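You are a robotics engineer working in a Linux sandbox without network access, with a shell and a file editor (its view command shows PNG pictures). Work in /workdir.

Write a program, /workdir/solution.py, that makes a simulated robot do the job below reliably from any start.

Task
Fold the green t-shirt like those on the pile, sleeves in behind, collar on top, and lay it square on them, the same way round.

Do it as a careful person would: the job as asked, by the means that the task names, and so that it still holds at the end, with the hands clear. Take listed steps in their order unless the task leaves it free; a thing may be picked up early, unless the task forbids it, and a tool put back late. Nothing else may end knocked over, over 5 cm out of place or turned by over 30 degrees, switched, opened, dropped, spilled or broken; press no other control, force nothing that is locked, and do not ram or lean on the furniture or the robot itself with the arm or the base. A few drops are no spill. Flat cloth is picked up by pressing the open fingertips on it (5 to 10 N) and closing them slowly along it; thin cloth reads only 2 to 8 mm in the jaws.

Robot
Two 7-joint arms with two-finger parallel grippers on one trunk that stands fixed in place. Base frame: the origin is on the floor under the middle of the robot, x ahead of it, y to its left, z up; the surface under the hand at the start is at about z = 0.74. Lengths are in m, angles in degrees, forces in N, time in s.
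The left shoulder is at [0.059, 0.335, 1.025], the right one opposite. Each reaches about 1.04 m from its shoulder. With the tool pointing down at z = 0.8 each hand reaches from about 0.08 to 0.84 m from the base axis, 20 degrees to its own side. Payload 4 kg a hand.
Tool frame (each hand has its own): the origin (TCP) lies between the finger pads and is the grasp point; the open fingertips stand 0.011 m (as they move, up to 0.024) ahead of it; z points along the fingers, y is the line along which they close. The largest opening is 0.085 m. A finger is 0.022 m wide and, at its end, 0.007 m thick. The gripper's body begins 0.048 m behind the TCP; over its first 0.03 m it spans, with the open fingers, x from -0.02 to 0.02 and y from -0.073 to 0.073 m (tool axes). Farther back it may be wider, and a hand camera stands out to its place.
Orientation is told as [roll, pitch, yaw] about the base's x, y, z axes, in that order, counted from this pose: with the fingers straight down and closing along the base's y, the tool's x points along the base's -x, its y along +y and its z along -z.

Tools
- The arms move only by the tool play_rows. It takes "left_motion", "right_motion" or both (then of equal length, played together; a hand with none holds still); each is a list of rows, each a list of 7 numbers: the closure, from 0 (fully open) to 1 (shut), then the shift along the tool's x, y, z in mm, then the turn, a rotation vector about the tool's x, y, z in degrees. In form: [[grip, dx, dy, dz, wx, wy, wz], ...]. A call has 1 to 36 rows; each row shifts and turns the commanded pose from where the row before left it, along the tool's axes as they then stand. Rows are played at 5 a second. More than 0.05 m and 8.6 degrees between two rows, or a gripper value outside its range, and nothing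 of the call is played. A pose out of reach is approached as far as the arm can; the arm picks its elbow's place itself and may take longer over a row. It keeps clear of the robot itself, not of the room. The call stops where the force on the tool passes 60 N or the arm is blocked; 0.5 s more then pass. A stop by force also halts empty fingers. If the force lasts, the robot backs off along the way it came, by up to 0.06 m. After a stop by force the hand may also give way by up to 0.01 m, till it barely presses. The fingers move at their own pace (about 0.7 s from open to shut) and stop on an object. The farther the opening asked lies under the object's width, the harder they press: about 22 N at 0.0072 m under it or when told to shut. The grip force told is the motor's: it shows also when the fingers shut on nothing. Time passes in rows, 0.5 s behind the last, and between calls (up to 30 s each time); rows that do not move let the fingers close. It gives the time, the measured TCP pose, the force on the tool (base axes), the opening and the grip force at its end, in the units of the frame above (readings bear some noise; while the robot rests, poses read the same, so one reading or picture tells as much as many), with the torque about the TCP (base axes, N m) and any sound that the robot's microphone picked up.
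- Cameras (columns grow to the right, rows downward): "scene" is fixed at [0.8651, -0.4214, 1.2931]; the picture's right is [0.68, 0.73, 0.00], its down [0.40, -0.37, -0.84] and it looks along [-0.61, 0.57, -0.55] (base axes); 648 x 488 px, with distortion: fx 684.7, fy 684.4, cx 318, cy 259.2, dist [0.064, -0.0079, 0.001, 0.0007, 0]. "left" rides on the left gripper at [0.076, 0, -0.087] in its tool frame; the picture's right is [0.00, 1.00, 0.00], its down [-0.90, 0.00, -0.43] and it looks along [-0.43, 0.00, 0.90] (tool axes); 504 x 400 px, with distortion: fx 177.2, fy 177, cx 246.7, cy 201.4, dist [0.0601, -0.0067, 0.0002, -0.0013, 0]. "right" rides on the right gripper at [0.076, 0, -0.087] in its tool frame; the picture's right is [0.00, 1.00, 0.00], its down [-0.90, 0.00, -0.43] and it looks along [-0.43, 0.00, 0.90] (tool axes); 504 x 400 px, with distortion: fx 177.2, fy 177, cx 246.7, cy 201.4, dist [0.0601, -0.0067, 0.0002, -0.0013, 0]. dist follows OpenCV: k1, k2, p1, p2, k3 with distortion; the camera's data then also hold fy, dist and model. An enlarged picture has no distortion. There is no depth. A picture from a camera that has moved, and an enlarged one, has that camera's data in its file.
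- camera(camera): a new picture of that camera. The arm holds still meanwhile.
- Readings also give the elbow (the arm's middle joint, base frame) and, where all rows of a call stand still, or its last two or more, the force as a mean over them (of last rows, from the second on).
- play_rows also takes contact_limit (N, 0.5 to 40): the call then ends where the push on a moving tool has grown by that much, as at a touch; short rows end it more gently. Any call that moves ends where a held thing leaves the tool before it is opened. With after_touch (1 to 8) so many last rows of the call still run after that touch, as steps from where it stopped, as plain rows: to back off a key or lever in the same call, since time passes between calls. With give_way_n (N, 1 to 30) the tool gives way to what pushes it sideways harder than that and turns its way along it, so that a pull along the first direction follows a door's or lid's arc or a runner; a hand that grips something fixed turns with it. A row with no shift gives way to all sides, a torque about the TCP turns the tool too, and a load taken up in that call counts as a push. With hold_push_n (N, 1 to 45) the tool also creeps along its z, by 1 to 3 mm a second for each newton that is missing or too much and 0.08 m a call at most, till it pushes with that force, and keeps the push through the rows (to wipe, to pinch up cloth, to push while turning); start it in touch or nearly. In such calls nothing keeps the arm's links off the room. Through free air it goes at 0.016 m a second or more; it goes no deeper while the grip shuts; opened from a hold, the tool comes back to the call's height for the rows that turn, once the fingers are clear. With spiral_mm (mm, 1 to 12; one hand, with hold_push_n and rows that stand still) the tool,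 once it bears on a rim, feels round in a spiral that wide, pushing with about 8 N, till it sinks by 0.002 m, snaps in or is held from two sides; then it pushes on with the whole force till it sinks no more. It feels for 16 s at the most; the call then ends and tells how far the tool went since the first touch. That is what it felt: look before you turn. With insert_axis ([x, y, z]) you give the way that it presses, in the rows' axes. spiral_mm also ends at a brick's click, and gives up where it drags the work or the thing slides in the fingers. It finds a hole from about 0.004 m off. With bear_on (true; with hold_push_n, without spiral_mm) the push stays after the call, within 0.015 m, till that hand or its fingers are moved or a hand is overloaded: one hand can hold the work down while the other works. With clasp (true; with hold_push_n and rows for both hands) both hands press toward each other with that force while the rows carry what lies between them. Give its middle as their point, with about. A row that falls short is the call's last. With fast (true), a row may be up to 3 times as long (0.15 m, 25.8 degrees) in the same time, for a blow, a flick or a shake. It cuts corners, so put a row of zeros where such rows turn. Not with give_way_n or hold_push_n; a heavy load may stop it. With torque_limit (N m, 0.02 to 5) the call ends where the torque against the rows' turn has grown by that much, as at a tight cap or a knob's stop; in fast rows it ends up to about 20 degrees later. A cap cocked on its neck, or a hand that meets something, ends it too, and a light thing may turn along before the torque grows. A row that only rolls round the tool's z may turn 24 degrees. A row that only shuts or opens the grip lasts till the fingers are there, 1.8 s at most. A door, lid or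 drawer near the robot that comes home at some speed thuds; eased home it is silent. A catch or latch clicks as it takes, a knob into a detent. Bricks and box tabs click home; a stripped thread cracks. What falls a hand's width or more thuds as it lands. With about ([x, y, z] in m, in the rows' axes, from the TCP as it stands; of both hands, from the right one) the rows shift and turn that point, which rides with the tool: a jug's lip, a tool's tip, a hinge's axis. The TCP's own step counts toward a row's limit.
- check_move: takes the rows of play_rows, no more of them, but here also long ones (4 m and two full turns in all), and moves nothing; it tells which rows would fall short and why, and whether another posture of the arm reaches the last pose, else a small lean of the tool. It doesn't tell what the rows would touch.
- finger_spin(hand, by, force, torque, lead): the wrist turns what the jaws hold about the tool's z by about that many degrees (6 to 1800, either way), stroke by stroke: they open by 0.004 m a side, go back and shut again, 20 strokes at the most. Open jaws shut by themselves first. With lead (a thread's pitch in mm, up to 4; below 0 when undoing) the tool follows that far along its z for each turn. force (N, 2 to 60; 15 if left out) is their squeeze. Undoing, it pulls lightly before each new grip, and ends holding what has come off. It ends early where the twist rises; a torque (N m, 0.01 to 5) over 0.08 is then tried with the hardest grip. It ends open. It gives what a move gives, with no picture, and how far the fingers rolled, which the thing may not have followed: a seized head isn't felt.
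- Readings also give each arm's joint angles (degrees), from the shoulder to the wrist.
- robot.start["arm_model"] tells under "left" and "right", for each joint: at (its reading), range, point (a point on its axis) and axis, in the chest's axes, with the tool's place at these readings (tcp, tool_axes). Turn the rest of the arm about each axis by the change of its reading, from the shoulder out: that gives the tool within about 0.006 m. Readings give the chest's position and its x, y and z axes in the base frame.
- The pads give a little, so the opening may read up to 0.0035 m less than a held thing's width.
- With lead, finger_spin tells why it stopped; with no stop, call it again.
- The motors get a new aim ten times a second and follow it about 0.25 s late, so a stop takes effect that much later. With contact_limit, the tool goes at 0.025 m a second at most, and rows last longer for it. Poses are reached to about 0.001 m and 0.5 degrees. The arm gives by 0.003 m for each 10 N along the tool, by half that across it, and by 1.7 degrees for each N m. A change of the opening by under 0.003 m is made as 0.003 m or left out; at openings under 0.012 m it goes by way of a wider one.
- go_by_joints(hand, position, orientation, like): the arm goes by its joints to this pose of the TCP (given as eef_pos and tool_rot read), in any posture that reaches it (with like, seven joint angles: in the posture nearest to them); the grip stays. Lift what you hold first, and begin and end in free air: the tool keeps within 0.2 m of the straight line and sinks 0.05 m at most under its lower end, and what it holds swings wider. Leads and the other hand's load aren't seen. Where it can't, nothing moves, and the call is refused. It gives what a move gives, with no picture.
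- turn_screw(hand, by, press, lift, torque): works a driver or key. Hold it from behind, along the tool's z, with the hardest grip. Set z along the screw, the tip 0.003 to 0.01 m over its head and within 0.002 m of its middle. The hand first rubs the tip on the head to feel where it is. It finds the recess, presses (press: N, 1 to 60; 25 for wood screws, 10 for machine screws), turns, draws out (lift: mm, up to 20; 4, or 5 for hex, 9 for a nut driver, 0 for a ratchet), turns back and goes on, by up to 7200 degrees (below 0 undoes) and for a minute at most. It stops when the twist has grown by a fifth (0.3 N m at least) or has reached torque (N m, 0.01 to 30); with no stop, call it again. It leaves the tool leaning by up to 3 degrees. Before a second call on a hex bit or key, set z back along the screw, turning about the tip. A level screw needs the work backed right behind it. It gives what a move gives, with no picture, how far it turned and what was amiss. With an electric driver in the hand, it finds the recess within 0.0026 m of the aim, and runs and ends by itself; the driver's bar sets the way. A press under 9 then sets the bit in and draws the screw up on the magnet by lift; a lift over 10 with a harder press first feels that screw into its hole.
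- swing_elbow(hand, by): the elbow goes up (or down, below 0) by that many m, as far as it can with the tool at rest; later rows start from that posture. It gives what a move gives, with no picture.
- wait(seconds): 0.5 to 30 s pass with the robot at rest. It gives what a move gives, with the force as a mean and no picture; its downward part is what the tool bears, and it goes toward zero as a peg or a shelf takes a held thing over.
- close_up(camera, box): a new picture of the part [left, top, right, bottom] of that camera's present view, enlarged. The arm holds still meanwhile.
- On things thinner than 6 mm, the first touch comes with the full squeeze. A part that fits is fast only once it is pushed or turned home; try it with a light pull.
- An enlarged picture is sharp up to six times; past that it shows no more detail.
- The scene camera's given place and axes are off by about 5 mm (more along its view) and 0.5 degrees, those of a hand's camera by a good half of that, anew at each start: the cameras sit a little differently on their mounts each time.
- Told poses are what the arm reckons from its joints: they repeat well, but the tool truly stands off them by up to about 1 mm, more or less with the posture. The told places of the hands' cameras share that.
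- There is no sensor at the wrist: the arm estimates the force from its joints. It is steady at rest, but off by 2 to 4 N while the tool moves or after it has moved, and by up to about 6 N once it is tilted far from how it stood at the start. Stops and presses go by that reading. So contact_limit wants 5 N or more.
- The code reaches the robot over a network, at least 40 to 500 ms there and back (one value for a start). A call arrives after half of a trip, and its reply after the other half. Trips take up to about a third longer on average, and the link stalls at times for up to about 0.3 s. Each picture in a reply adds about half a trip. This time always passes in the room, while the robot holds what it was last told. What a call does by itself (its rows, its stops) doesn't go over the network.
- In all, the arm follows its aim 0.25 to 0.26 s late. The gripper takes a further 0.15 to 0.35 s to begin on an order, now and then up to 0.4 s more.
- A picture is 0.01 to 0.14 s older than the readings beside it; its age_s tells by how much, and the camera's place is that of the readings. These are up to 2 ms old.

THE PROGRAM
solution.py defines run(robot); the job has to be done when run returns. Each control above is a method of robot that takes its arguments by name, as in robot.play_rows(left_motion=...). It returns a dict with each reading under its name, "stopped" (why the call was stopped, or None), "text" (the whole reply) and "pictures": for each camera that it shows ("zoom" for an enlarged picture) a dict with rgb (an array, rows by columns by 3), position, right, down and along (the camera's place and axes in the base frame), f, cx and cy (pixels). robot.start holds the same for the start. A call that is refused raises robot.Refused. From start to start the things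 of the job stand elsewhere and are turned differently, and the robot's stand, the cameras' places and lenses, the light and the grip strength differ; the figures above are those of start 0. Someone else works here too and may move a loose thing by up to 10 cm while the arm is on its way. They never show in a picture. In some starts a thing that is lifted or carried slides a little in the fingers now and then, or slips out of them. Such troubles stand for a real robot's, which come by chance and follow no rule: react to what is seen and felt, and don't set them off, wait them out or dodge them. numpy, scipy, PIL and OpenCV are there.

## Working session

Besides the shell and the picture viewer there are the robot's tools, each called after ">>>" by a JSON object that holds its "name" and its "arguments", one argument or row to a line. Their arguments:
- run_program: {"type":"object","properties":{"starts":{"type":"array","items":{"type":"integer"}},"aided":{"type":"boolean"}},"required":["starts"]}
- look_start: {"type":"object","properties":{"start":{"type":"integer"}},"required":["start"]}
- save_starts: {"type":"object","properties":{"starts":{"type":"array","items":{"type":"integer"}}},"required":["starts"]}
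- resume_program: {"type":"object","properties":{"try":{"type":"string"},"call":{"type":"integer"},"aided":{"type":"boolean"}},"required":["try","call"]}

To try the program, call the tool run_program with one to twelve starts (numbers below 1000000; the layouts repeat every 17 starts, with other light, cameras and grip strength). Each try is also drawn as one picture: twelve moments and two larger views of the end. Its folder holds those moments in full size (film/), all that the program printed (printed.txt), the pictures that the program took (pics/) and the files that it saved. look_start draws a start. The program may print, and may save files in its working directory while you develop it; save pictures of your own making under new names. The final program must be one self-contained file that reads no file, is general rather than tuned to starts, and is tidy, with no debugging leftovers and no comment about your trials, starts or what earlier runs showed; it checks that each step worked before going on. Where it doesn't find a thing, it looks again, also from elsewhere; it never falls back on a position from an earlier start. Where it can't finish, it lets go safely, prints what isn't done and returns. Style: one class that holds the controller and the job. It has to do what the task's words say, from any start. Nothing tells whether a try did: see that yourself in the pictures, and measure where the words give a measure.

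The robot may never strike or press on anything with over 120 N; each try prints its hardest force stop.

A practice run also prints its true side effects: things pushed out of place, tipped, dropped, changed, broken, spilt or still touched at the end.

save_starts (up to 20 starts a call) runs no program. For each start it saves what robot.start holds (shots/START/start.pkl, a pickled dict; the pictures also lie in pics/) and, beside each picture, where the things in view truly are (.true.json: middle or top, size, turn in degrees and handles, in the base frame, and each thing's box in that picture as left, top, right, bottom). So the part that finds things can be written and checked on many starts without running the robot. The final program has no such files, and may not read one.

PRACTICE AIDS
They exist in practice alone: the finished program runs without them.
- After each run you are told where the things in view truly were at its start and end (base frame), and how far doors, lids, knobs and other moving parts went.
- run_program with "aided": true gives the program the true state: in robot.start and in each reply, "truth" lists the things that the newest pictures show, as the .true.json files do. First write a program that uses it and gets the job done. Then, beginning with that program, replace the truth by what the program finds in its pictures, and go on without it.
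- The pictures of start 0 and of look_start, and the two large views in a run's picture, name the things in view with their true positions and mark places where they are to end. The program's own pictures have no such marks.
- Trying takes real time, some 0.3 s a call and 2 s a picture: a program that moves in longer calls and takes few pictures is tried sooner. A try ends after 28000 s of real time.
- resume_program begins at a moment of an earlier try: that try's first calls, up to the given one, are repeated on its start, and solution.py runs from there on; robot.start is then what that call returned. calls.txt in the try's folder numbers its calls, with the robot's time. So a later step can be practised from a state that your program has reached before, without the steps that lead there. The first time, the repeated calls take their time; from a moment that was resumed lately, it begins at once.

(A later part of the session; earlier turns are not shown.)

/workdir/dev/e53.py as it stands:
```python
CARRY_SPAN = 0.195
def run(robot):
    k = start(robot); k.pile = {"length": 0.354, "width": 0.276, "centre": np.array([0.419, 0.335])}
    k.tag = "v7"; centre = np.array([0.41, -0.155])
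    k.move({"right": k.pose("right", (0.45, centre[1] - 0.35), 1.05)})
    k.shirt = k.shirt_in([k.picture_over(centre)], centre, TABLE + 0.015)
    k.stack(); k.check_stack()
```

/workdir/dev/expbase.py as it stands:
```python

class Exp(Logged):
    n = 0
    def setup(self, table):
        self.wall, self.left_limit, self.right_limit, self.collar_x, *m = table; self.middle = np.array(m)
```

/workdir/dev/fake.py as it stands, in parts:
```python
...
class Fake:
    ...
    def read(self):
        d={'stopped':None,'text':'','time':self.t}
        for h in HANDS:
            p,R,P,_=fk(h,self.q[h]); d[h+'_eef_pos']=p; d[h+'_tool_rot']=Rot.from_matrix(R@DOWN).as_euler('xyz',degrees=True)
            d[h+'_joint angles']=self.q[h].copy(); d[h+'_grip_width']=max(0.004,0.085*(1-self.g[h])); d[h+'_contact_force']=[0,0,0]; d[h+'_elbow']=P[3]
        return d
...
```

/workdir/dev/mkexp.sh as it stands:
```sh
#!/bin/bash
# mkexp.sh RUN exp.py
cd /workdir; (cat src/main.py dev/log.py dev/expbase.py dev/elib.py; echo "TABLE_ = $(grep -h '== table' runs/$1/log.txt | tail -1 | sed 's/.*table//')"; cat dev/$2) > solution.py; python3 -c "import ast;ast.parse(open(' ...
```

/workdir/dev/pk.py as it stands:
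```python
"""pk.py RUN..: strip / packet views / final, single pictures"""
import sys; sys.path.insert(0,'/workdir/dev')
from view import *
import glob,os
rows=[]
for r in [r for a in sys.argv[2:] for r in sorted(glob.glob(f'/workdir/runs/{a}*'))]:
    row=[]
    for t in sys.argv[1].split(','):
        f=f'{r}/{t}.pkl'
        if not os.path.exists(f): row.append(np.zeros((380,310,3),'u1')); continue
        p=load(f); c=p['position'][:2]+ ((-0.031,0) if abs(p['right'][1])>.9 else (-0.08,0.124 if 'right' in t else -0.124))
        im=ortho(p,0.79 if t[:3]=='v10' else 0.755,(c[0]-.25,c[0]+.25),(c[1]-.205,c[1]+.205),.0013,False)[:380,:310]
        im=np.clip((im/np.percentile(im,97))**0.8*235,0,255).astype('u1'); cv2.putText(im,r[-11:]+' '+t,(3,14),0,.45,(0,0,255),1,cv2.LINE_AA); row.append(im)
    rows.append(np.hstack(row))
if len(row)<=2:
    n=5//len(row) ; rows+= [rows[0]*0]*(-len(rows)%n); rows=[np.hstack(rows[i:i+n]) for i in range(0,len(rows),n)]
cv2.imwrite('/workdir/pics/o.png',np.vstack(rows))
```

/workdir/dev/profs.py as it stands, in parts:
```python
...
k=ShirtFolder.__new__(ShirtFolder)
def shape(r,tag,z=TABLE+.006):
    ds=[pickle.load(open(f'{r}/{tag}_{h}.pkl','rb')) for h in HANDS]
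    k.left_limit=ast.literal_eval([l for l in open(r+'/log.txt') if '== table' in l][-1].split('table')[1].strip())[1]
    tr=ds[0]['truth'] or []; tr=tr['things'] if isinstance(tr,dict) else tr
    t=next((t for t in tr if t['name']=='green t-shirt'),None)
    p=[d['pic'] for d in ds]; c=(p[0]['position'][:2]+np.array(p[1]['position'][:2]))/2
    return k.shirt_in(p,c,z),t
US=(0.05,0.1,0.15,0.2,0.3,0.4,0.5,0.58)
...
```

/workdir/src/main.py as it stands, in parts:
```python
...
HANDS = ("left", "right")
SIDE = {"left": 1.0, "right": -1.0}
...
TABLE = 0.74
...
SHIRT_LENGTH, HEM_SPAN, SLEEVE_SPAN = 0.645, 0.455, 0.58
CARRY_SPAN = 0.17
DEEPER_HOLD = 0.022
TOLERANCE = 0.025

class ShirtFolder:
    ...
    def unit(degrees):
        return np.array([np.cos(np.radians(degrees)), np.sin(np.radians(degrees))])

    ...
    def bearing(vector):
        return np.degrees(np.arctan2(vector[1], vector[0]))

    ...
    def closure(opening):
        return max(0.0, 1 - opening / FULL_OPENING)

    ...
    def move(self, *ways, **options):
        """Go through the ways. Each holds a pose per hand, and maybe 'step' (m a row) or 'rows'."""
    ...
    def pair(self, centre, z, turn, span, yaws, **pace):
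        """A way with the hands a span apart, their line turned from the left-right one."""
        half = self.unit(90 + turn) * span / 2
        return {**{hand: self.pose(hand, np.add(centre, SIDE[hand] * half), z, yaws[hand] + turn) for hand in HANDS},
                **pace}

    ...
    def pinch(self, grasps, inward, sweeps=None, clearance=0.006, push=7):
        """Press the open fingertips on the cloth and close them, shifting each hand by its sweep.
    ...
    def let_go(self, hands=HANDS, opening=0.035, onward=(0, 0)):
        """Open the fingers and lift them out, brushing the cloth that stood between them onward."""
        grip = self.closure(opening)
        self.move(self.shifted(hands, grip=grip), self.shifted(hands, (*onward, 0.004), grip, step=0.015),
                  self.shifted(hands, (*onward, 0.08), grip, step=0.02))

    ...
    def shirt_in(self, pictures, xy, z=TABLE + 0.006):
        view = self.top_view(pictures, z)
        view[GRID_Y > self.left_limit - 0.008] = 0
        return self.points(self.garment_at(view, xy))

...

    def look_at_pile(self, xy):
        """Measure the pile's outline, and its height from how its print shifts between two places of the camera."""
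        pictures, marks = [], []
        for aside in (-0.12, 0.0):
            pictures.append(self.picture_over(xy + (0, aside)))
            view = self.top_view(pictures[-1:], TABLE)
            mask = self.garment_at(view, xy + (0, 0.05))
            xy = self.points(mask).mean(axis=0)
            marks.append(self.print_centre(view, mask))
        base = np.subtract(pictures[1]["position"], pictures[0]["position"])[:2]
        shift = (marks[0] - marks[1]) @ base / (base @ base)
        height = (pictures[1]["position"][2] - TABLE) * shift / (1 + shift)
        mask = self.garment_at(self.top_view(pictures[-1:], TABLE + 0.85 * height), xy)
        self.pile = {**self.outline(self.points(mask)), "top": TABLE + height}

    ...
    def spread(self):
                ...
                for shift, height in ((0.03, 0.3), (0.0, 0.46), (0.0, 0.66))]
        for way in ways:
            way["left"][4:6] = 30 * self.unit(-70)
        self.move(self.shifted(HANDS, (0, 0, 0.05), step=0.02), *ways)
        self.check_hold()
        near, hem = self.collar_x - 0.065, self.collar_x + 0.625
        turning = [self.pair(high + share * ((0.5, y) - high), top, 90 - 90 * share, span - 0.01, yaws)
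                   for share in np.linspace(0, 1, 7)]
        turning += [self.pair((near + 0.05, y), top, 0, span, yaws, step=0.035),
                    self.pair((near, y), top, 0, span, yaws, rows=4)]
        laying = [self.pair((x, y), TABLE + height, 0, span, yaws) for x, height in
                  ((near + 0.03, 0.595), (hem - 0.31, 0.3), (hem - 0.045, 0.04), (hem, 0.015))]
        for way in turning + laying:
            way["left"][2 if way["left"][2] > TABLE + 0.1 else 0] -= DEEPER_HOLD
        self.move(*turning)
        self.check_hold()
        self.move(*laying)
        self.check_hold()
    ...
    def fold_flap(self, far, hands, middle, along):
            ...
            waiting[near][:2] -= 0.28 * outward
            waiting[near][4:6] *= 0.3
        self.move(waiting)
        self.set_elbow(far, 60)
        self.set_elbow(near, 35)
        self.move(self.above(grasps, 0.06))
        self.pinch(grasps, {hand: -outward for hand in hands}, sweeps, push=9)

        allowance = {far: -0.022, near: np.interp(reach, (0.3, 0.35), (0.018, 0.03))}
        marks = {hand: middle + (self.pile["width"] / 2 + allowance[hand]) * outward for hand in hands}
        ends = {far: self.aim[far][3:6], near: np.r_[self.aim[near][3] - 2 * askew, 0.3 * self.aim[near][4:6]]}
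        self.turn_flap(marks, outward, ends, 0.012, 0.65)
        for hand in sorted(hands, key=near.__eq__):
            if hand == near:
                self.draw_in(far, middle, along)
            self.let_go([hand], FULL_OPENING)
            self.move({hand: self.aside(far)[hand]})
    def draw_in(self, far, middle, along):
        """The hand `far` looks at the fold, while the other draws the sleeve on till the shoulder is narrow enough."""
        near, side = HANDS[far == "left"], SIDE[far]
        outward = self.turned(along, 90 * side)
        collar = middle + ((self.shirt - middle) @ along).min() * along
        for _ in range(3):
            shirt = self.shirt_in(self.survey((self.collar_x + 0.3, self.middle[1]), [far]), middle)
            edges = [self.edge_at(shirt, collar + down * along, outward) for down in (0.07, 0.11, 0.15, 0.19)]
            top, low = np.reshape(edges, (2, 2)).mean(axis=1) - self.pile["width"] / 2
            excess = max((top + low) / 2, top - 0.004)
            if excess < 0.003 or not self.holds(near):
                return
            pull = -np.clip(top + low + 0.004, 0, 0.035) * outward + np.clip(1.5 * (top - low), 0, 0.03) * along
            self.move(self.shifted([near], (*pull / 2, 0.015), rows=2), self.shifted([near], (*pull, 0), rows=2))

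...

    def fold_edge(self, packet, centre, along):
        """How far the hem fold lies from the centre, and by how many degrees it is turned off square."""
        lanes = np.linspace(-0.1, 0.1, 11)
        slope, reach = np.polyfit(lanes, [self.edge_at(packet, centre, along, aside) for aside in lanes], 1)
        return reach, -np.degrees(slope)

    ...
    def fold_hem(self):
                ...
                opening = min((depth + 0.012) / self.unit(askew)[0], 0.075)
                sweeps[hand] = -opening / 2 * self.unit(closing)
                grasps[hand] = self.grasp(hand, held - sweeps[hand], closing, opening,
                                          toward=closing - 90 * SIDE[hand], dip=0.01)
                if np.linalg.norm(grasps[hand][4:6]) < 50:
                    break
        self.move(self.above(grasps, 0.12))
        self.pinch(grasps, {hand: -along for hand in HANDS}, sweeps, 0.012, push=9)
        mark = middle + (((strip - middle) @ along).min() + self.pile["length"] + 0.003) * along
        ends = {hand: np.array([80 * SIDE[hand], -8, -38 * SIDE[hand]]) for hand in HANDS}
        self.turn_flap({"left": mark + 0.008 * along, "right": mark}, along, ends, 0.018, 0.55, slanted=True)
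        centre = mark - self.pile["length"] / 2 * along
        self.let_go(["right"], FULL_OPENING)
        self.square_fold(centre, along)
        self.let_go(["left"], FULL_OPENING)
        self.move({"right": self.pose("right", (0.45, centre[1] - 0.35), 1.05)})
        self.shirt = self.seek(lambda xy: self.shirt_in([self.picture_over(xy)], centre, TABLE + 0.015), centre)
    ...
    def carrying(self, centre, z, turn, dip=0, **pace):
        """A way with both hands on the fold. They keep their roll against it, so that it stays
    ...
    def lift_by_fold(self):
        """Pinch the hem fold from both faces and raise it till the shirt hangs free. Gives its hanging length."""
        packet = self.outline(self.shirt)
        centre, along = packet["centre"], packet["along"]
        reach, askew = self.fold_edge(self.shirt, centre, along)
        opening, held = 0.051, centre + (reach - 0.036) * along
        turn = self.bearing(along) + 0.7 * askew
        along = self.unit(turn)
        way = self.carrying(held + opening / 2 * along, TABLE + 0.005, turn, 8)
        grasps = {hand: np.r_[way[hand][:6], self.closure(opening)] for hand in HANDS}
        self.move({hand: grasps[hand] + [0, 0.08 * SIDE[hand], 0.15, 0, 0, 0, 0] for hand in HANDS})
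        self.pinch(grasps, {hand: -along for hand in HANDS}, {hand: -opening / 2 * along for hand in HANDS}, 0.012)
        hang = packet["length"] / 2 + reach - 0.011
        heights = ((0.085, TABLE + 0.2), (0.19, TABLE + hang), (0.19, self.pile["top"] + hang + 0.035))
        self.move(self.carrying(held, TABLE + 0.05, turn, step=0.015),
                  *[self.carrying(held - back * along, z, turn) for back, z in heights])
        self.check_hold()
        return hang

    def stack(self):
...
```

View /workdir/pics/o.png

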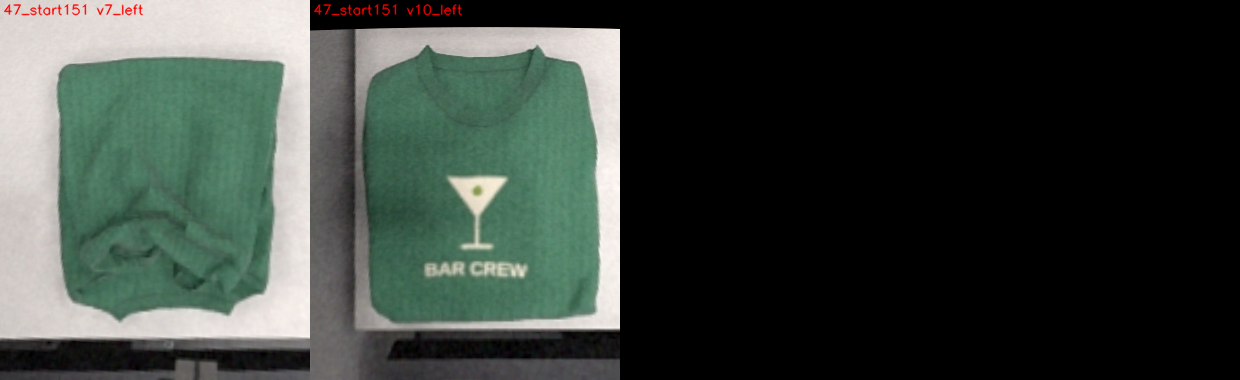

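```bash
cd /workdir && python3 dev/stages.py 043 v4:0.18:0.62:0.38:0.745; grep -A2 "^spread" runs/043_start138/log.txt | cut -c1-70; grep "^snap" runs/043_start138/log.txt runs/043_start146/log.txt | cut -d: -f2; grep -c smooth_sleeves runs/043*/log.txt | cut -c15- | tr '\n' ' '
```

```text
spread t=57.5 real=319  
     L [0.321 0.119 0.84 ] [285   0   0] F [1.0, 0.4, -0.1] w0.0446 [ 
     R [0.755 0.11  0.843] [-125   14   18] F [-0.9, 0.6, 0.9] w0.0454
--
spread t=71.8 real=532  
     L [ 0.402 -0.134  1.396] [285  18 -39] F [0.2, 0.6, -3.3] w0.0040
     R [ 0.822 -0.13   1.396] [-125   61   15] F [-2.8, 2.6, 1.2] w0.0
--
spread t=79.4 real=625  
     L [0.2   0.067 1.384] [195  17 -32] F [2.0, -0.3, -1.7] w0.0040 [
     R [ 0.201 -0.37   1.405] [-215   49  -11] F [-0.9, 3.9, 2.1] w0.0
--
spread t=85.0 real=694  
     L [0.866 0.065 0.753] [195  23  -8] F [0.4, -1.7, 0.0] w0.0040 [ 
     R [ 0.886 -0.369  0.752] [-215   20   -1] F [-1.3, 1.0, 0.5] w0.0
snap  1 quarter_turn L f  -6 v-194 z 191 | R f +48 v-280 z 154 | neck f -13 l -29 z  67 x 581
snap  2 quarter_turn L f+134 v-203 z   1 | R f +76 v-276 z   1 | neck f+101 l -15 z   3 x 515
snap  3 spread   L f -13 v 227 z 130 | R f -14 v 252 z 120 | neck f  +0 l +17 z  16 x 593
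snap  4 spread   L f -18 v 217 z 129 | R f  -8 v 248 z 126 | neck f +10 l  +6 z  19 x 211
snap  5 spread   L f+129 v 246 z  12 | R f +90 v 295 z  17 | neck f-611 l +56 z   2 x 265
snap  1 quarter_turn L f  -9 v-177 z 193 | R f +27 v-280 z 154 | neck f  +3 l -32 z  70 x 578
snap  2 quarter_turn L f+141 v-187 z   1 | R f +88 v-296 z   2 | neck f +87 l -29 z   2 x 501
snap  3 spread   L f -27 v 215 z 132 | R f  -7 v 271 z 117 | neck f +16 l +15 z  19 x 595
snap  4 spread   L f -29 v 239 z 113 | R f -23 v 241 z 114 | neck f  +6 l  -5 z   8 x 207
snap  5 spread   L f+123 v 279 z  22 | R f+110 v 336 z  10 | neck f-632 l +28 z   2 x 246
135/log.txt:0 138/log.txt:0 140/log.txt:0 143/log.txt:3 146/log.txt:0 147/log.txt:3 148/log.txt:0 149/log.txt:0 150/log.txt:0 151/log.txt:6 152/log.txt:0 153/log.txt:0 
```

View /workdir/pics/o.png

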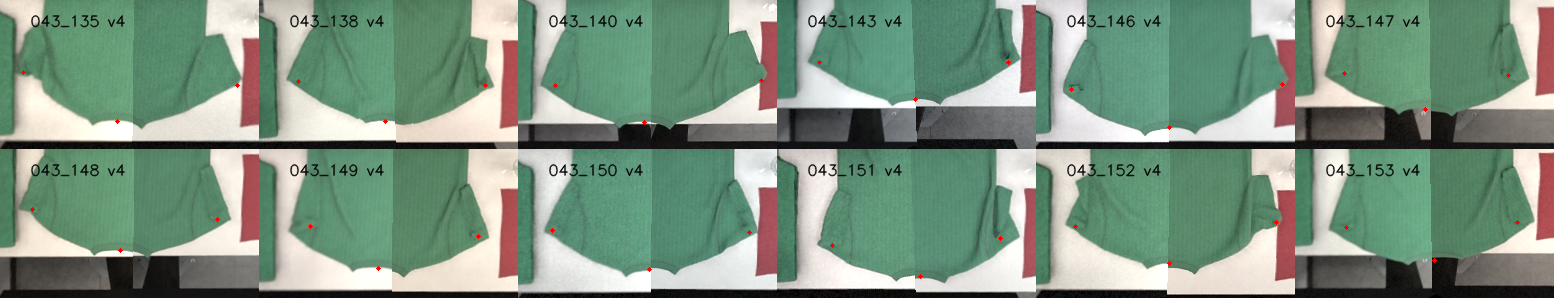

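```bash
cd /workdir && grep -h "^snap  4" runs/043*/log.txt | cut -d'|' -f3 | tr '\n' ';'; python3 - <<'E'
s=open('src/main.py').read()
s=s.replace('''        turning += [self.pair((near + 0.05, y), top, 0, span, yaws, step=0.035),
                    self.pair((near, y), top, 0, span, yaws, rows=4)]''','''        turning += [self.pair((near + 0.05, y), top + 0.02, 0, span, yaws, step=0.035),
                    self.pair((near - 0.008, y), top + 0.02, 0, span, yaws, rows=4)]''')
s=s.replace("CARRY_SPAN = 0.17\nDEEPER_HOLD = 0.022\n","CARRY_SPAN = 0.19\nDEEPER_HOLD = 0.022\nSPRING_BACK = 0.009\nFOUR_LAYERS = 0.0048\n")
s=s.replace("allowance = {far: -0.022, near: np.interp(reach, (0.3, 0.35), (0.018, 0.03))}","allowance = {far: -0.02, near: np.interp(reach, (0.3, 0.35), (0.018, 0.03)) - SPRING_BACK}")
s=s.replace('''.mean(axis=1) - self.pile["width"] / 2\n''','''.mean(axis=1) - (self.pile["width"] / 2 - SPRING_BACK)\n''')
old=s[s.index('        opening, held = 0.051, centre'):s.index('        heights = ((0.085')]
new='''        turn = self.bearing(along) + 0.7 * askew
        along = self.unit(turn)
        for deeper in (0, 0.012):
            opening, held = 0.051 + deeper, centre + (reach - 0.036 - deeper) * along
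            way = self.carrying(held + opening / 2 * along, TABLE + 0.005, turn, 8)
            grasps = {hand: np.r_[way[hand][:6], self.closure(opening)] for hand in HANDS}
            self.move({hand: grasps[hand] + [0, 0.08 * SIDE[hand], 0.15, 0, 0, 0, 0] for hand in HANDS})
            self.pinch(grasps, {hand: -along for hand in HANDS}, {hand: -opening / 2 * along for hand in HANDS}, 0.012)
            if deeper or min(self.state[hand + "_grip_width"] for hand in HANDS) > FOUR_LAYERS:
                break
            self.let_go(opening=opening, onward=opening / 2 * along)
        hang = packet["length"] / 2 + reach - 0.011 - 2 * deeper
'''
s=s.replace(old,new)
open('src/main.py','w').write(s)
E
python3 - <<'E'
s=open('/workdir/dev/kdry.py').read()
s=s.replace("    def look_at_pile","    def fold_edge(self,*a):\n        return super().fold_edge(*a)[0],-4.0\n    def look_at_pile") if 'def fold_edge' not in s else s
open('/workdir/dev/kdry.py','w').write(s)
E
python3 dev/kdry.py 7 12 2 16; sed -i 's/^CARRY_SPAN = 0.195/FOUR_LAYERS = 0.05/' dev/e53.py; dev/mkexp.sh 043_start151 e53.py
```

```text
 neck f  +4 l +26 z  28 x 205; neck f +10 l  +6 z  19 x 211; neck f  +2 l  +7 z  19 x 202; neck f  +8 l -16 z  39 x 252; neck f  +6 l  -5 z   8 x 207; neck f +11 l  +4 z  17 x 249; neck f  +6 l +36 z  38 x 248; neck f -12 l +60 z  32 x 188; neck f  +3 l +12 z  16 x 203; neck f +14 l -20 z   8 x 215; neck f +11 l  -9 z  42 x 212; neck f  +3 l  -8 z   7 x 251;start      err 0.000(16) clear 0.330(16) cam 0.243(7) q4 89(2) q6lo 74(2) q6hi 102(7) q7 156(12) q3 74(7) wall 0.166(7) low 0.371(2)
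quarter    err 0.000(7) clear 0.198(12) cam 0.200(7) q4 119(2) q6lo 12(2) q6hi 103(7) q7 113(7) q3 48(7) wall 0.166(7) low 0.092(7)
spread     err 0.000(12) clear 0.187(7) cam 0.252(16) q4 128(16) q6lo 19(16) q6hi 105(16) q7 158(16) q3 35(16) wall 0.077(2) low 0.117(16)
smooth     err 0.000(16) clear 0.408(16) cam 0.253(16) q4 128(16) q6lo 20(16) q6hi 100(7) q7 134(2) q3 21(2) wall 0.166(2) low 0.120(7)
side left  err 0.000(16) clear 0.195(7) cam 0.237(16) q4 125(2) q6lo 15(16) q6hi 117(16) q7 129(16) q3 98(16) wall 0.166(2) low 0.130(12)
side right err 0.000(12) clear 0.179(2) cam 0.237(16) q4 121(16) q6lo 9(2) q6hi 117(2) q7 134(2) q3 97(2) wall 0.166(2) low 0.129(7)
hem        err 0.000(16) clear 0.291(12) cam 0.144(12) q4 128(16) q6lo 6(2) q6hi 100(2) q7 127(2) q3 49(2) wall 0.157(7) low 0.144(7)
stack      err 0.000(7) clear 0.187(16) cam 0.124(12) q4 138(2) q6lo -8(2) q6hi 100(12) q7 147(16) q3 49(2) wall 0.057(2) low 0.127(16)
time [249, 256, 250, 254]
```

>>> {"name": "resume_program", "arguments": {
  "try": "043_start151",
  "call": 108,
  "aided": true
}}

```text
start 151: the program ran to its end; ended at 334 s after 26 calls; force stops 0; side effects: none; picture: runs/048_start151/film.png
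truly, at the start (base frame, m): green t-shirt middle [0.453, -0.142, 0.753], its own corners (two of the hem, then the upper outer ends) [[0.653, -0.363, 0.742], [0.644, 0.058, 0.741], [0.324, 0.111, 0.75], [0.348, -0.376, 0.777]], the middle of its top edge [0.317, -0.133, 0.742], 45% lying open; small martini glass middle [0.567, -0.495, 0.796], turned 90.0 degrees; carafe stopper middle [0.56, -0.568, 0.758], turned 90.0 degrees; folded green t-shirt middle [0.421, 0.33, 0.769], turned -89.0 degrees; small holder middle [0.56, -0.596, 0.746], turned -90.0 degrees; atomiser cap middle [0.56, -0.622, 0.764], turned 90.0 degrees; folded green t-shirt middle [0.439, 0.335, 0.749], turned -92.0 degrees; napkin middle [0.378, -0.595, 0.74], its own corners [[0.245, -0.459, 0.741], [0.241, -0.719, 0.742], [0.504, -0.726, 0.741], [0.508, -0.466, 0.741]], 100% lying open; copper cup middle [0.567, -0.696, 0.761], turned 90.0 degrees
truly, at the end (base frame, m): green t-shirt middle [0.406, 0.33, 0.794], its own corners (two of the hem, then the upper outer ends) [[0.522, 0.394, 0.781], [0.54, 0.291, 0.791], [0.487, 0.282, 0.803], [0.503, 0.354, 0.8]], the middle of its top edge [0.591, 0.32, 0.781], 29% lying open; folded green t-shirt middle [0.421, 0.33, 0.769], turned -89.0 degrees; folded green t-shirt middle [0.439, 0.335, 0.749], turned -92.0 degrees
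```

```bash
cd /workdir; grep -A2 "^pinch" runs/048_start151/log.txt | cut -c1-80 | tail -12; python3 dev/pk.py v7_left,v10_left 048; python3 dev/final.py 048; python3 dev/fprof.py 048 | head -1; cat src/main.py dev/log.py > solution.py
```

```text
     L [ 0.564 -0.056  0.756] [90 -8  0] F [0.1, 0.0, 0.3] w0.0517 [36 65  2 47 
     R [ 0.563 -0.247  0.757] [-92  -7  38] F [-0.5, 2.0, -3.1] w0.0513 [-22  58
pinch t=293.9 real=69  
     L [ 0.537 -0.059  0.755] [90 -8  0] F [0.8, -0.6, 8.2] w0.0071 [37 61  1 55
     R [ 0.54  -0.238  0.753] [-92  -6  38] F [1.6, 1.2, 7.9] w0.0075 [-24  57 -
--
pinch t=301.8 real=127  
     L [ 0.556 -0.056  0.756] [90 -8  0] F [-0.4, -1.4, 0.9] w0.0632 [36 64  1 4
     R [ 0.558 -0.245  0.757] [-92  -7  38] F [-2.8, 1.5, -1.8] w0.0632 [-23  58
pinch t=304.4 real=155  
     L [ 0.523 -0.057  0.752] [90 -8  0] F [-1.6, -0.6, 4.4] w0.0092 [37 60  0 5
     R [ 0.525 -0.239  0.753] [-93  -7  38] F [-0.5, 1.8, 6.3] w0.0085 [-25  56 
048_start151 L+6 R+11 far+5 near-1 295x356 (276x352)
048_start151 [[140, 142, 143, 143, 145, 144, 140], [-148, -150, -151, -149, -149, -140, -134]] 297
```

View /workdir/pics/o.png

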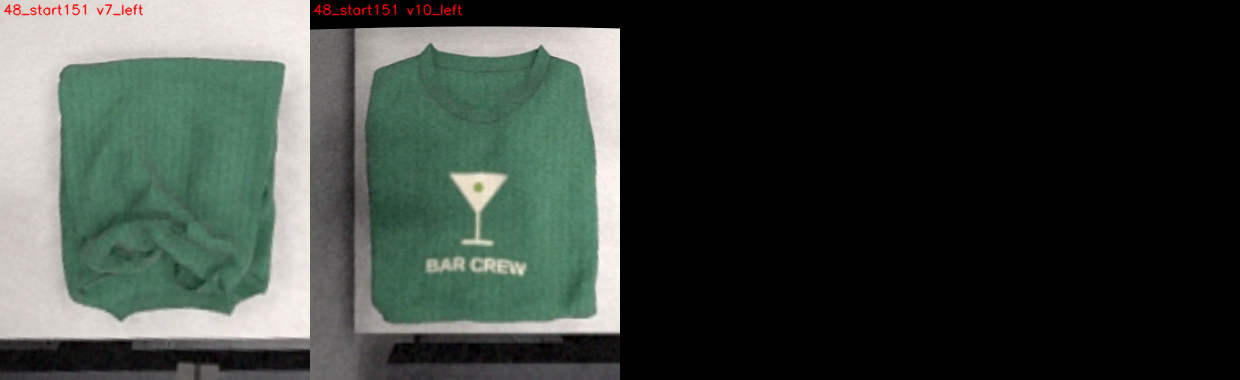

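```bash
cd /workdir && sed -i 's/self.pile\["length"\] + 0.003) \* along/self.pile["length"] + 0.009) * along/' src/main.py && python3 - <<'E'
s=open('dev/profs.py').read()
s=s.replace("    return k.shirt_in(p,c,z),t","    if tag=='v7' and abs(p[0]['right'][1])>.9: p=p[:1]; c=p[0]['position'][:2]\n    return k.shirt_in(p,c,z),t")
open('dev/profs.py','w').write(s)
E
cp src/main.py src/main_049.py; cat src/main.py dev/log.py > solution.py; grep -n '0.009) \* along' src/main.py
```

```text
692:        mark = middle + (((strip - middle) @ along).min() + self.pile["length"] + 0.009) * along
```

>>> {"name": "run_program", "arguments": {
  "starts": [154,155,156,158,159,160,163,165,166,167,168,169],
  "aided": true
}}

```text
start 154: the program ran to its end; ended at 272 s after 120 calls; force stops 0; side effects: none; picture: runs/049_start154/film.png
truly, at the start (base frame, m): green t-shirt middle [0.415, -0.084, 0.753], its own corners (two of the hem, then the upper outer ends) [[0.589, -0.326, 0.742], [0.628, 0.093, 0.741], [0.315, 0.182, 0.75], [0.284, -0.305, 0.777]], the middle of its top edge [0.281, -0.06, 0.742], 45% lying open; small martini glass middle [0.567, -0.445, 0.796], turned 90.0 degrees; folded green t-shirt middle [0.423, 0.376, 0.769], turned -89.0 degrees; carafe stopper middle [0.56, -0.518, 0.758], turned 90.0 degrees; folded green t-shirt middle [0.441, 0.381, 0.749], turned -91.0 degrees; small holder middle [0.56, -0.546, 0.746], turned -90.0 degrees; atomiser cap middle [0.56, -0.572, 0.764], turned 90.0 degrees; napkin middle [0.379, -0.545, 0.74], its own corners [[0.245, -0.409, 0.741], [0.241, -0.669, 0.742], [0.504, -0.676, 0.741], [0.508, -0.416, 0.741]], 100% lying open
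truly, at the end (base frame, m): green t-shirt middle [0.395, 0.373, 0.794], its own corners (two of the hem, then the upper outer ends) [[0.499, 0.423, 0.784], [0.529, 0.329, 0.781], [0.501, 0.31, 0.802], [0.478, 0.357, 0.81]], the middle of its top edge [0.581, 0.368, 0.781], 28% lying open; folded green t-shirt middle [0.423, 0.376, 0.769], turned -89.0 degrees; folded green t-shirt middle [0.441, 0.381, 0.749], turned -91.0 degrees; small martini glass middle [0.567, -0.445, 0.796], turned 90.0 degrees
The shirt lies folded on the pile.

start 155: the program ran to its end; ended at 256 s after 119 calls; force stops 0; side effects: none; picture: runs/049_start155/film.png
truly, at the start (base frame, m): green t-shirt middle [0.42, -0.125, 0.753], its own corners (two of the hem, then the upper outer ends) [[0.604, -0.359, 0.742], [0.624, 0.061, 0.741], [0.308, 0.136, 0.751], [0.299, -0.351, 0.777]], the middle of its top edge [0.284, -0.107, 0.742], 45% lying open; small martini glass middle [0.567, -0.495, 0.796], turned 90.0 degrees; folded green t-shirt middle [0.409, 0.33, 0.769], turned -88.0 degrees; folded green t-shirt middle [0.425, 0.336, 0.749], turned -90.0 degrees; carafe stopper middle [0.56, -0.568, 0.758], turned 90.0 degrees; small holder middle [0.56, -0.596, 0.746], turned -90.0 degrees; atomiser cap middle [0.56, -0.622, 0.764], turned 90.0 degrees; napkin middle [0.379, -0.595, 0.74], its own corners [[0.245, -0.459, 0.741], [0.241, -0.719, 0.742], [0.504, -0.726, 0.741], [0.508, -0.466, 0.741]], 100% lying open; laundry basket middle [0.78, 0.34, 0.777], turned -90.0 degrees; copper cup middle [0.567, -0.696, 0.761], turned 90.0 degrees
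truly, at the end (base frame, m): green t-shirt middle [0.398, 0.329, 0.793], its own corners (two of the hem, then the upper outer ends) [[0.525, 0.407, 0.781], [0.537, 0.26, 0.787], [0.469, 0.331, 0.784], [0.499, 0.341, 0.802]], the middle of its top edge [0.582, 0.312, 0.781], 29% lying open; folded green t-shirt middle [0.408, 0.33, 0.769], turned -88.0 degrees
The shirt lies folded on the pile.

start 156: the program ran to its end; ended at 265 s after 121 calls; force stops 0; side effects: none; picture: runs/049_start156/film.png
truly, at the start (base frame, m): green t-shirt middle [0.497, -0.049, 0.753], its own corners (two of the hem, then the upper outer ends) [[0.69, -0.276, 0.742], [0.697, 0.148, 0.741], [0.376, 0.208, 0.75], [0.385, -0.28, 0.777]], the middle of its top edge [0.361, -0.036, 0.742], 45% lying open; small martini glass middle [0.617, -0.395, 0.796], turned 90.0 degrees; folded green t-shirt middle [0.473, 0.426, 0.769], turned -89.0 degrees; folded green t-shirt middle [0.491, 0.431, 0.749], turned -91.0 degrees
truly, at the end (base frame, m): green t-shirt middle [0.44, 0.431, 0.793], its own corners (two of the hem, then the upper outer ends) [[0.572, 0.507, 0.781], [0.608, 0.376, 0.781], [0.52, 0.423, 0.788], [0.527, 0.433, 0.795]], the middle of its top edge [0.621, 0.435, 0.781], 27% lying open; folded green t-shirt middle [0.473, 0.426, 0.769], turned -89.0 degrees; folded green t-shirt middle [0.491, 0.431, 0.749], turned -91.0 degrees
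The shirt lies folded on the pile.

start 158: the program ran to its end; ended at 280 s after 126 calls; force stops 0; side effects: none; picture: runs/049_start158/film.png
truly, at the start (base frame, m): green t-shirt middle [0.445, -0.116, 0.753], its own corners (two of the hem, then the upper outer ends) [[0.674, -0.307, 0.742], [0.608, 0.112, 0.741], [0.282, 0.116, 0.75], [0.374, -0.362, 0.778]], the middle of its top edge [0.308, -0.127, 0.742], 45% lying open; folded green t-shirt middle [0.423, 0.376, 0.769], turned -89.0 degrees; small martini glass middle [0.567, -0.445, 0.796], turned 90.0 degrees; folded green t-shirt middle [0.441, 0.381, 0.749], turned -91.0 degrees; carafe stopper middle [0.56, -0.518, 0.758], turned 90.0 degrees; laundry basket middle [0.78, 0.39, 0.777], turned -90.0 degrees; small holder middle [0.56, -0.546, 0.746], turned -90.0 degrees; atomiser cap middle [0.56, -0.572, 0.764], turned 90.0 degrees; napkin middle [0.379, -0.545, 0.74], its own corners [[0.245, -0.409, 0.741], [0.241, -0.669, 0.742], [0.504, -0.676, 0.741], [0.508, -0.416, 0.741]], 100% lying open
truly, at the end (base frame, m): green t-shirt middle [0.411, 0.371, 0.795], its own corners (two of the hem, then the upper outer ends) [[0.547, 0.447, 0.79], [0.553, 0.308, 0.781], [0.489, 0.317, 0.784], [0.482, 0.377, 0.792]], the middle of its top edge [0.585, 0.379, 0.781], 28% lying open; folded green t-shirt middle [0.423, 0.376, 0.769], turned -89.0 degrees; folded green t-shirt middle [0.441, 0.381, 0.749], turned -91.0 degrees; small martini glass middle [0.567, -0.445, 0.796], turned 90.0 degrees
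The shirt lies folded on the pile.

start 159: the program ran to its end; ended at 285 s after 131 calls; force stops 0; side effects: none; picture: runs/049_start159/film.png
truly, at the start (base frame, m): green t-shirt middle [0.402, -0.023, 0.753], its own corners (two of the hem, then the upper outer ends) [[0.601, -0.244, 0.742], [0.595, 0.18, 0.741], [0.272, 0.23, 0.751], [0.296, -0.257, 0.777]], the middle of its top edge [0.265, -0.014, 0.742], 45% lying open; small martini glass middle [0.567, -0.395, 0.796], turned 90.0 degrees; folded green t-shirt middle [0.424, 0.426, 0.769], turned -89.0 degrees; folded green t-shirt middle [0.441, 0.431, 0.749], turned -91.0 degrees; carafe stopper middle [0.56, -0.468, 0.758], turned 90.0 degrees; small holder middle [0.56, -0.496, 0.746], turned -90.0 degrees; atomiser cap middle [0.56, -0.522, 0.764], turned 90.0 degrees
truly, at the end (base frame, m): green t-shirt middle [0.408, 0.419, 0.795], its own corners (two of the hem, then the upper outer ends) [[0.493, 0.502, 0.79], [0.53, 0.35, 0.781], [0.484, 0.41, 0.783], [0.507, 0.418, 0.787]], the middle of its top edge [0.605, 0.418, 0.781], 30% lying open; folded green t-shirt middle [0.423, 0.426, 0.769], turned -89.0 degrees; folded green t-shirt middle [0.441, 0.431, 0.749], turned -91.0 degrees
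The shirt lies folded on the pile.

start 160: the program ran to its end; ended at 287 s after 117 calls; force stops 0; side effects: none; picture: runs/049_start160/film.png
truly, at the start (base frame, m): green t-shirt middle [0.538, -0.135, 0.753], its own corners (two of the hem, then the upper outer ends) [[0.718, -0.372, 0.742], [0.747, 0.051, 0.741], [0.43, 0.129, 0.75], [0.414, -0.359, 0.778]], the middle of its top edge [0.402, -0.115, 0.742], 46% lying open; small martini glass middle [0.667, -0.495, 0.796], turned 90.0 degrees; folded green t-shirt middle [0.523, 0.326, 0.769], turned -89.0 degrees; folded green t-shirt middle [0.541, 0.331, 0.749], turned -91.0 degrees; carafe stopper middle [0.66, -0.568, 0.758], turned 90.0 degrees; napkin middle [0.479, -0.595, 0.74], its own corners [[0.345, -0.459, 0.741], [0.341, -0.719, 0.742], [0.604, -0.726, 0.741], [0.608, -0.466, 0.741]], 100% lying open; small holder middle [0.66, -0.596, 0.746], turned -90.0 degrees; atomiser cap middle [0.66, -0.622, 0.764], turned 90.0 degrees; copper cup middle [0.667, -0.696, 0.761], turned 90.0 degrees
truly, at the end (base frame, m): green t-shirt middle [0.527, 0.323, 0.794], its own corners (two of the hem, then the upper outer ends) [[0.678, 0.424, 0.781], [0.671, 0.262, 0.789], [0.608, 0.3, 0.788], [0.615, 0.375, 0.805]], the middle of its top edge [0.706, 0.321, 0.781], 28% lying open; folded green t-shirt middle [0.523, 0.326, 0.769], turned -89.0 degrees; folded green t-shirt middle [0.541, 0.331, 0.749], turned -91.0 degrees
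The shirt lies folded on the pile.

start 163: the program ran to its end; ended at 283 s after 126 calls; force stops 0; side effects: none; picture: runs/049_start163/film.png
truly, at the start (base frame, m): green t-shirt middle [0.399, 0.082, 0.753], its own corners (two of the hem, then the upper outer ends) [[0.594, -0.144, 0.742], [0.594, 0.277, 0.741], [0.276, 0.338, 0.75], [0.289, -0.15, 0.777]], the middle of its top edge [0.263, 0.093, 0.742], 45% lying open; folded green t-shirt middle [0.423, 0.526, 0.769], turned -89.0 degrees; folded green t-shirt middle [0.44, 0.531, 0.749], turned -91.0 degrees; small martini glass middle [0.567, -0.295, 0.796], turned 90.0 degrees; laundry basket middle [0.78, 0.54, 0.777], turned -90.0 degrees; carafe stopper middle [0.56, -0.368, 0.758], turned 90.0 degrees; napkin middle [0.379, -0.395, 0.74], its own corners [[0.245, -0.259, 0.741], [0.241, -0.519, 0.742], [0.504, -0.526, 0.741], [0.508, -0.266, 0.741]], 100% lying open; small holder middle [0.56, -0.396, 0.746], turned -90.0 degrees
truly, at the end (base frame, m): green t-shirt middle [0.396, 0.524, 0.794], its own corners (two of the hem, then the upper outer ends) [[0.521, 0.638, 0.781], [0.557, 0.463, 0.79], [0.443, 0.517, 0.788], [0.412, 0.543, 0.793]], the middle of its top edge [0.574, 0.534, 0.781], 28% lying open; small martini glass middle [0.567, -0.295, 0.796], turned 90.0 degrees; folded green t-shirt middle [0.423, 0.526, 0.769], turned -89.0 degrees; napkin middle [0.379, -0.395, 0.74], its own corners [[0.245, -0.259, 0.741], [0.241, -0.519, 0.742], [0.504, -0.526, 0.741], [0.508, -0.266, 0.741]], 100% lying open; folded green t-shirt middle [0.44, 0.531, 0.749], turned -91.0 degrees
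The shirt lies folded on the pile.

start 165: the program ran to its end; ended at 278 s after 130 calls; force stops 0; side effects: none; picture: runs/049_start165/film.png
truly, at the start (base frame, m): green t-shirt middle [0.556, 0.074, 0.753], its own corners (two of the hem, then the upper outer ends) [[0.743, -0.158, 0.742], [0.757, 0.263, 0.741], [0.44, 0.333, 0.751], [0.438, -0.154, 0.778]], the middle of its top edge [0.42, 0.09, 0.742], 45% lying open; small martini glass middle [0.667, -0.295, 0.796], turned 90.0 degrees; carafe stopper middle [0.66, -0.368, 0.758], turned 90.0 degrees; napkin middle [0.479, -0.395, 0.74], its own corners [[0.345, -0.259, 0.741], [0.341, -0.519, 0.742], [0.604, -0.526, 0.741], [0.608, -0.266, 0.741]], 100% lying open; folded green t-shirt middle [0.523, 0.526, 0.769], turned -89.0 degrees; small holder middle [0.66, -0.396, 0.746], turned -90.0 degrees; atomiser cap middle [0.66, -0.422, 0.764], turned 90.0 degrees; folded green t-shirt middle [0.54, 0.531, 0.749], turned -91.0 degrees; copper cup middle [0.667, -0.496, 0.761], turned 90.0 degrees
truly, at the end (base frame, m): green t-shirt middle [0.498, 0.523, 0.793], its own corners (two of the hem, then the upper outer ends) [[0.63, 0.631, 0.781], [0.616, 0.46, 0.781], [0.609, 0.506, 0.798], [0.556, 0.553, 0.783]], the middle of its top edge [0.687, 0.509, 0.781], 30% lying open; small martini glass middle [0.667, -0.295, 0.796], turned 90.0 degrees; folded green t-shirt middle [0.524, 0.528, 0.769], turned -89.0 degrees; napkin middle [0.479, -0.395, 0.74], its own corners [[0.345, -0.259, 0.741], [0.341, -0.519, 0.742], [0.604, -0.526, 0.741], [0.608, -0.266, 0.741]], 100% lying open
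The shirt lies folded on the pile.

start 166: the program ran to its end; ended at 272 s after 119 calls; force stops 0; side effects: none; picture: runs/049_start166/film.png
truly, at the start (base frame, m): green t-shirt middle [0.404, 0.051, 0.753], its own corners (two of the hem, then the upper outer ends) [[0.599, -0.174, 0.742], [0.599, 0.246, 0.741], [0.279, 0.305, 0.752], [0.294, -0.182, 0.776]], the middle of its top edge [0.267, 0.061, 0.743], 45% lying open; folded green t-shirt middle [0.424, 0.476, 0.769], turned -89.0 degrees; folded green t-shirt middle [0.441, 0.481, 0.749], turned -91.0 degrees; laundry basket middle [0.78, 0.49, 0.777], turned -90.0 degrees; small martini glass middle [0.567, -0.345, 0.796], turned 90.0 degrees
truly, at the end (base frame, m): green t-shirt middle [0.404, 0.474, 0.794], its own corners (two of the hem, then the upper outer ends) [[0.503, 0.528, 0.783], [0.52, 0.428, 0.786], [0.453, 0.441, 0.794], [0.462, 0.435, 0.805]], the middle of its top edge [0.6, 0.477, 0.781], 30% lying open; folded green t-shirt middle [0.423, 0.476, 0.769], turned -89.0 degrees; folded green t-shirt middle [0.441, 0.481, 0.749], turned -91.0 degrees
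The shirt lies folded on the pile.

start 167: the program ran to its end; ended at 277 s after 128 calls; force stops 0; side effects: none; picture: runs/049_start167/film.png
truly, at the start (base frame, m): green t-shirt middle [0.414, 0.036, 0.753], its own corners (two of the hem, then the upper outer ends) [[0.634, -0.165, 0.742], [0.584, 0.253, 0.741], [0.26, 0.276, 0.75], [0.332, -0.208, 0.778]], the middle of its top edge [0.276, 0.031, 0.742], 45% lying open; folded green t-shirt middle [0.424, 0.526, 0.769], turned -89.0 degrees; folded green t-shirt middle [0.441, 0.531, 0.749], turned -91.0 degrees; laundry basket middle [0.78, 0.54, 0.777], turned -90.0 degrees; small martini glass middle [0.567, -0.295, 0.796], turned 90.0 degrees
truly, at the end (base frame, m): green t-shirt middle [0.411, 0.521, 0.793], its own corners (two of the hem, then the upper outer ends) [[0.523, 0.585, 0.781], [0.539, 0.44, 0.781], [0.484, 0.539, 0.784], [0.488, 0.505, 0.801]], the middle of its top edge [0.605, 0.517, 0.781], 30% lying open; small martini glass middle [0.567, -0.295, 0.796], turned 90.0 degrees; folded green t-shirt middle [0.424, 0.529, 0.769], turned -89.0 degrees; napkin middle [0.378, -0.395, 0.74], its own corners [[0.245, -0.259, 0.741], [0.241, -0.519, 0.742], [0.504, -0.526, 0.741], [0.508, -0.266, 0.741]], 100% lying open; small holder middle [0.56, -0.396, 0.746], turned -90.0 degrees; folded green t-shirt middle [0.441, 0.532, 0.749], turned -91.0 degrees
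The shirt lies folded on the pile.

start 168: the program ran to its end; ended at 282 s after 128 calls; force stops 0; side effects: none; picture: runs/049_start168/film.png
truly, at the start (base frame, m): green t-shirt middle [0.453, -0.142, 0.753], its own corners (two of the hem, then the upper outer ends) [[0.653, -0.363, 0.742], [0.644, 0.058, 0.741], [0.324, 0.111, 0.75], [0.348, -0.376, 0.777]], the middle of its top edge [0.317, -0.133, 0.742], 45% lying open; small martini glass middle [0.567, -0.495, 0.796], turned 90.0 degrees; carafe stopper middle [0.56, -0.568, 0.758], turned 90.0 degrees; atomiser cap middle [0.56, -0.622, 0.764], turned 90.0 degrees; small holder middle [0.56, -0.596, 0.746], turned -90.0 degrees; napkin middle [0.378, -0.595, 0.74], its own corners [[0.245, -0.459, 0.741], [0.241, -0.719, 0.742], [0.504, -0.726, 0.741], [0.508, -0.466, 0.741]], 100% lying open; folded green t-shirt middle [0.421, 0.33, 0.769], turned -89.0 degrees; folded green t-shirt middle [0.439, 0.335, 0.749], turned -92.0 degrees; copper cup middle [0.567, -0.696, 0.761], turned 90.0 degrees
truly, at the end (base frame, m): green t-shirt middle [0.405, 0.33, 0.793], its own corners (two of the hem, then the upper outer ends) [[0.533, 0.388, 0.78], [0.553, 0.262, 0.781], [0.423, 0.309, 0.793], [0.479, 0.383, 0.788]], the middle of its top edge [0.589, 0.333, 0.781], 28% lying open; folded green t-shirt middle [0.421, 0.33, 0.769], turned -89.0 degrees; folded green t-shirt middle [0.439, 0.335, 0.749], turned -92.0 degrees
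The shirt lies folded on the pile.

start 169: the program ran to its end; ended at 284 s after 116 calls; force stops 0; side effects: none; picture: runs/049_start169/film.png
truly, at the start (base frame, m): green t-shirt middle [0.404, 0.101, 0.753], its own corners (two of the hem, then the upper outer ends) [[0.599, -0.124, 0.742], [0.599, 0.296, 0.741], [0.279, 0.355, 0.752], [0.294, -0.132, 0.776]], the middle of its top edge [0.267, 0.112, 0.743], 45% lying open; small martini glass middle [0.567, -0.295, 0.796], turned 90.0 degrees; folded green t-shirt middle [0.415, 0.533, 0.769], turned -89.0 degrees; folded green t-shirt middle [0.432, 0.538, 0.749], turned -92.0 degrees; carafe stopper middle [0.56, -0.368, 0.758], turned 90.0 degrees; napkin middle [0.379, -0.395, 0.74], its own corners [[0.245, -0.259, 0.741], [0.241, -0.519, 0.742], [0.504, -0.526, 0.741], [0.508, -0.266, 0.741]], 100% lying open; small holder middle [0.56, -0.396, 0.746], turned -90.0 degrees; atomiser cap middle [0.56, -0.422, 0.764], turned 90.0 degrees
truly, at the end (base frame, m): green t-shirt middle [0.403, 0.528, 0.792], its own corners (two of the hem, then the upper outer ends) [[0.531, 0.585, 0.783], [0.532, 0.452, 0.781], [0.465, 0.524, 0.786], [0.476, 0.614, 0.789]], the middle of its top edge [0.584, 0.524, 0.781], 29% lying open; small martini glass middle [0.567, -0.295, 0.796], turned 90.0 degrees; folded green t-shirt middle [0.415, 0.533, 0.769], turned -89.0 degrees; napkin middle [0.379, -0.395, 0.74], its own corners [[0.245, -0.259, 0.741], [0.241, -0.519, 0.742], [0.504, -0.526, 0.741], [0.508, -0.266, 0.741]], 100% lying open; small holder middle [0.56, -0.396, 0.746], turned -90.0 degrees; folded green t-shirt middle [0.432, 0.538, 0.749], turned -92.0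 degrees
The shirt lies folded on the pile.
```

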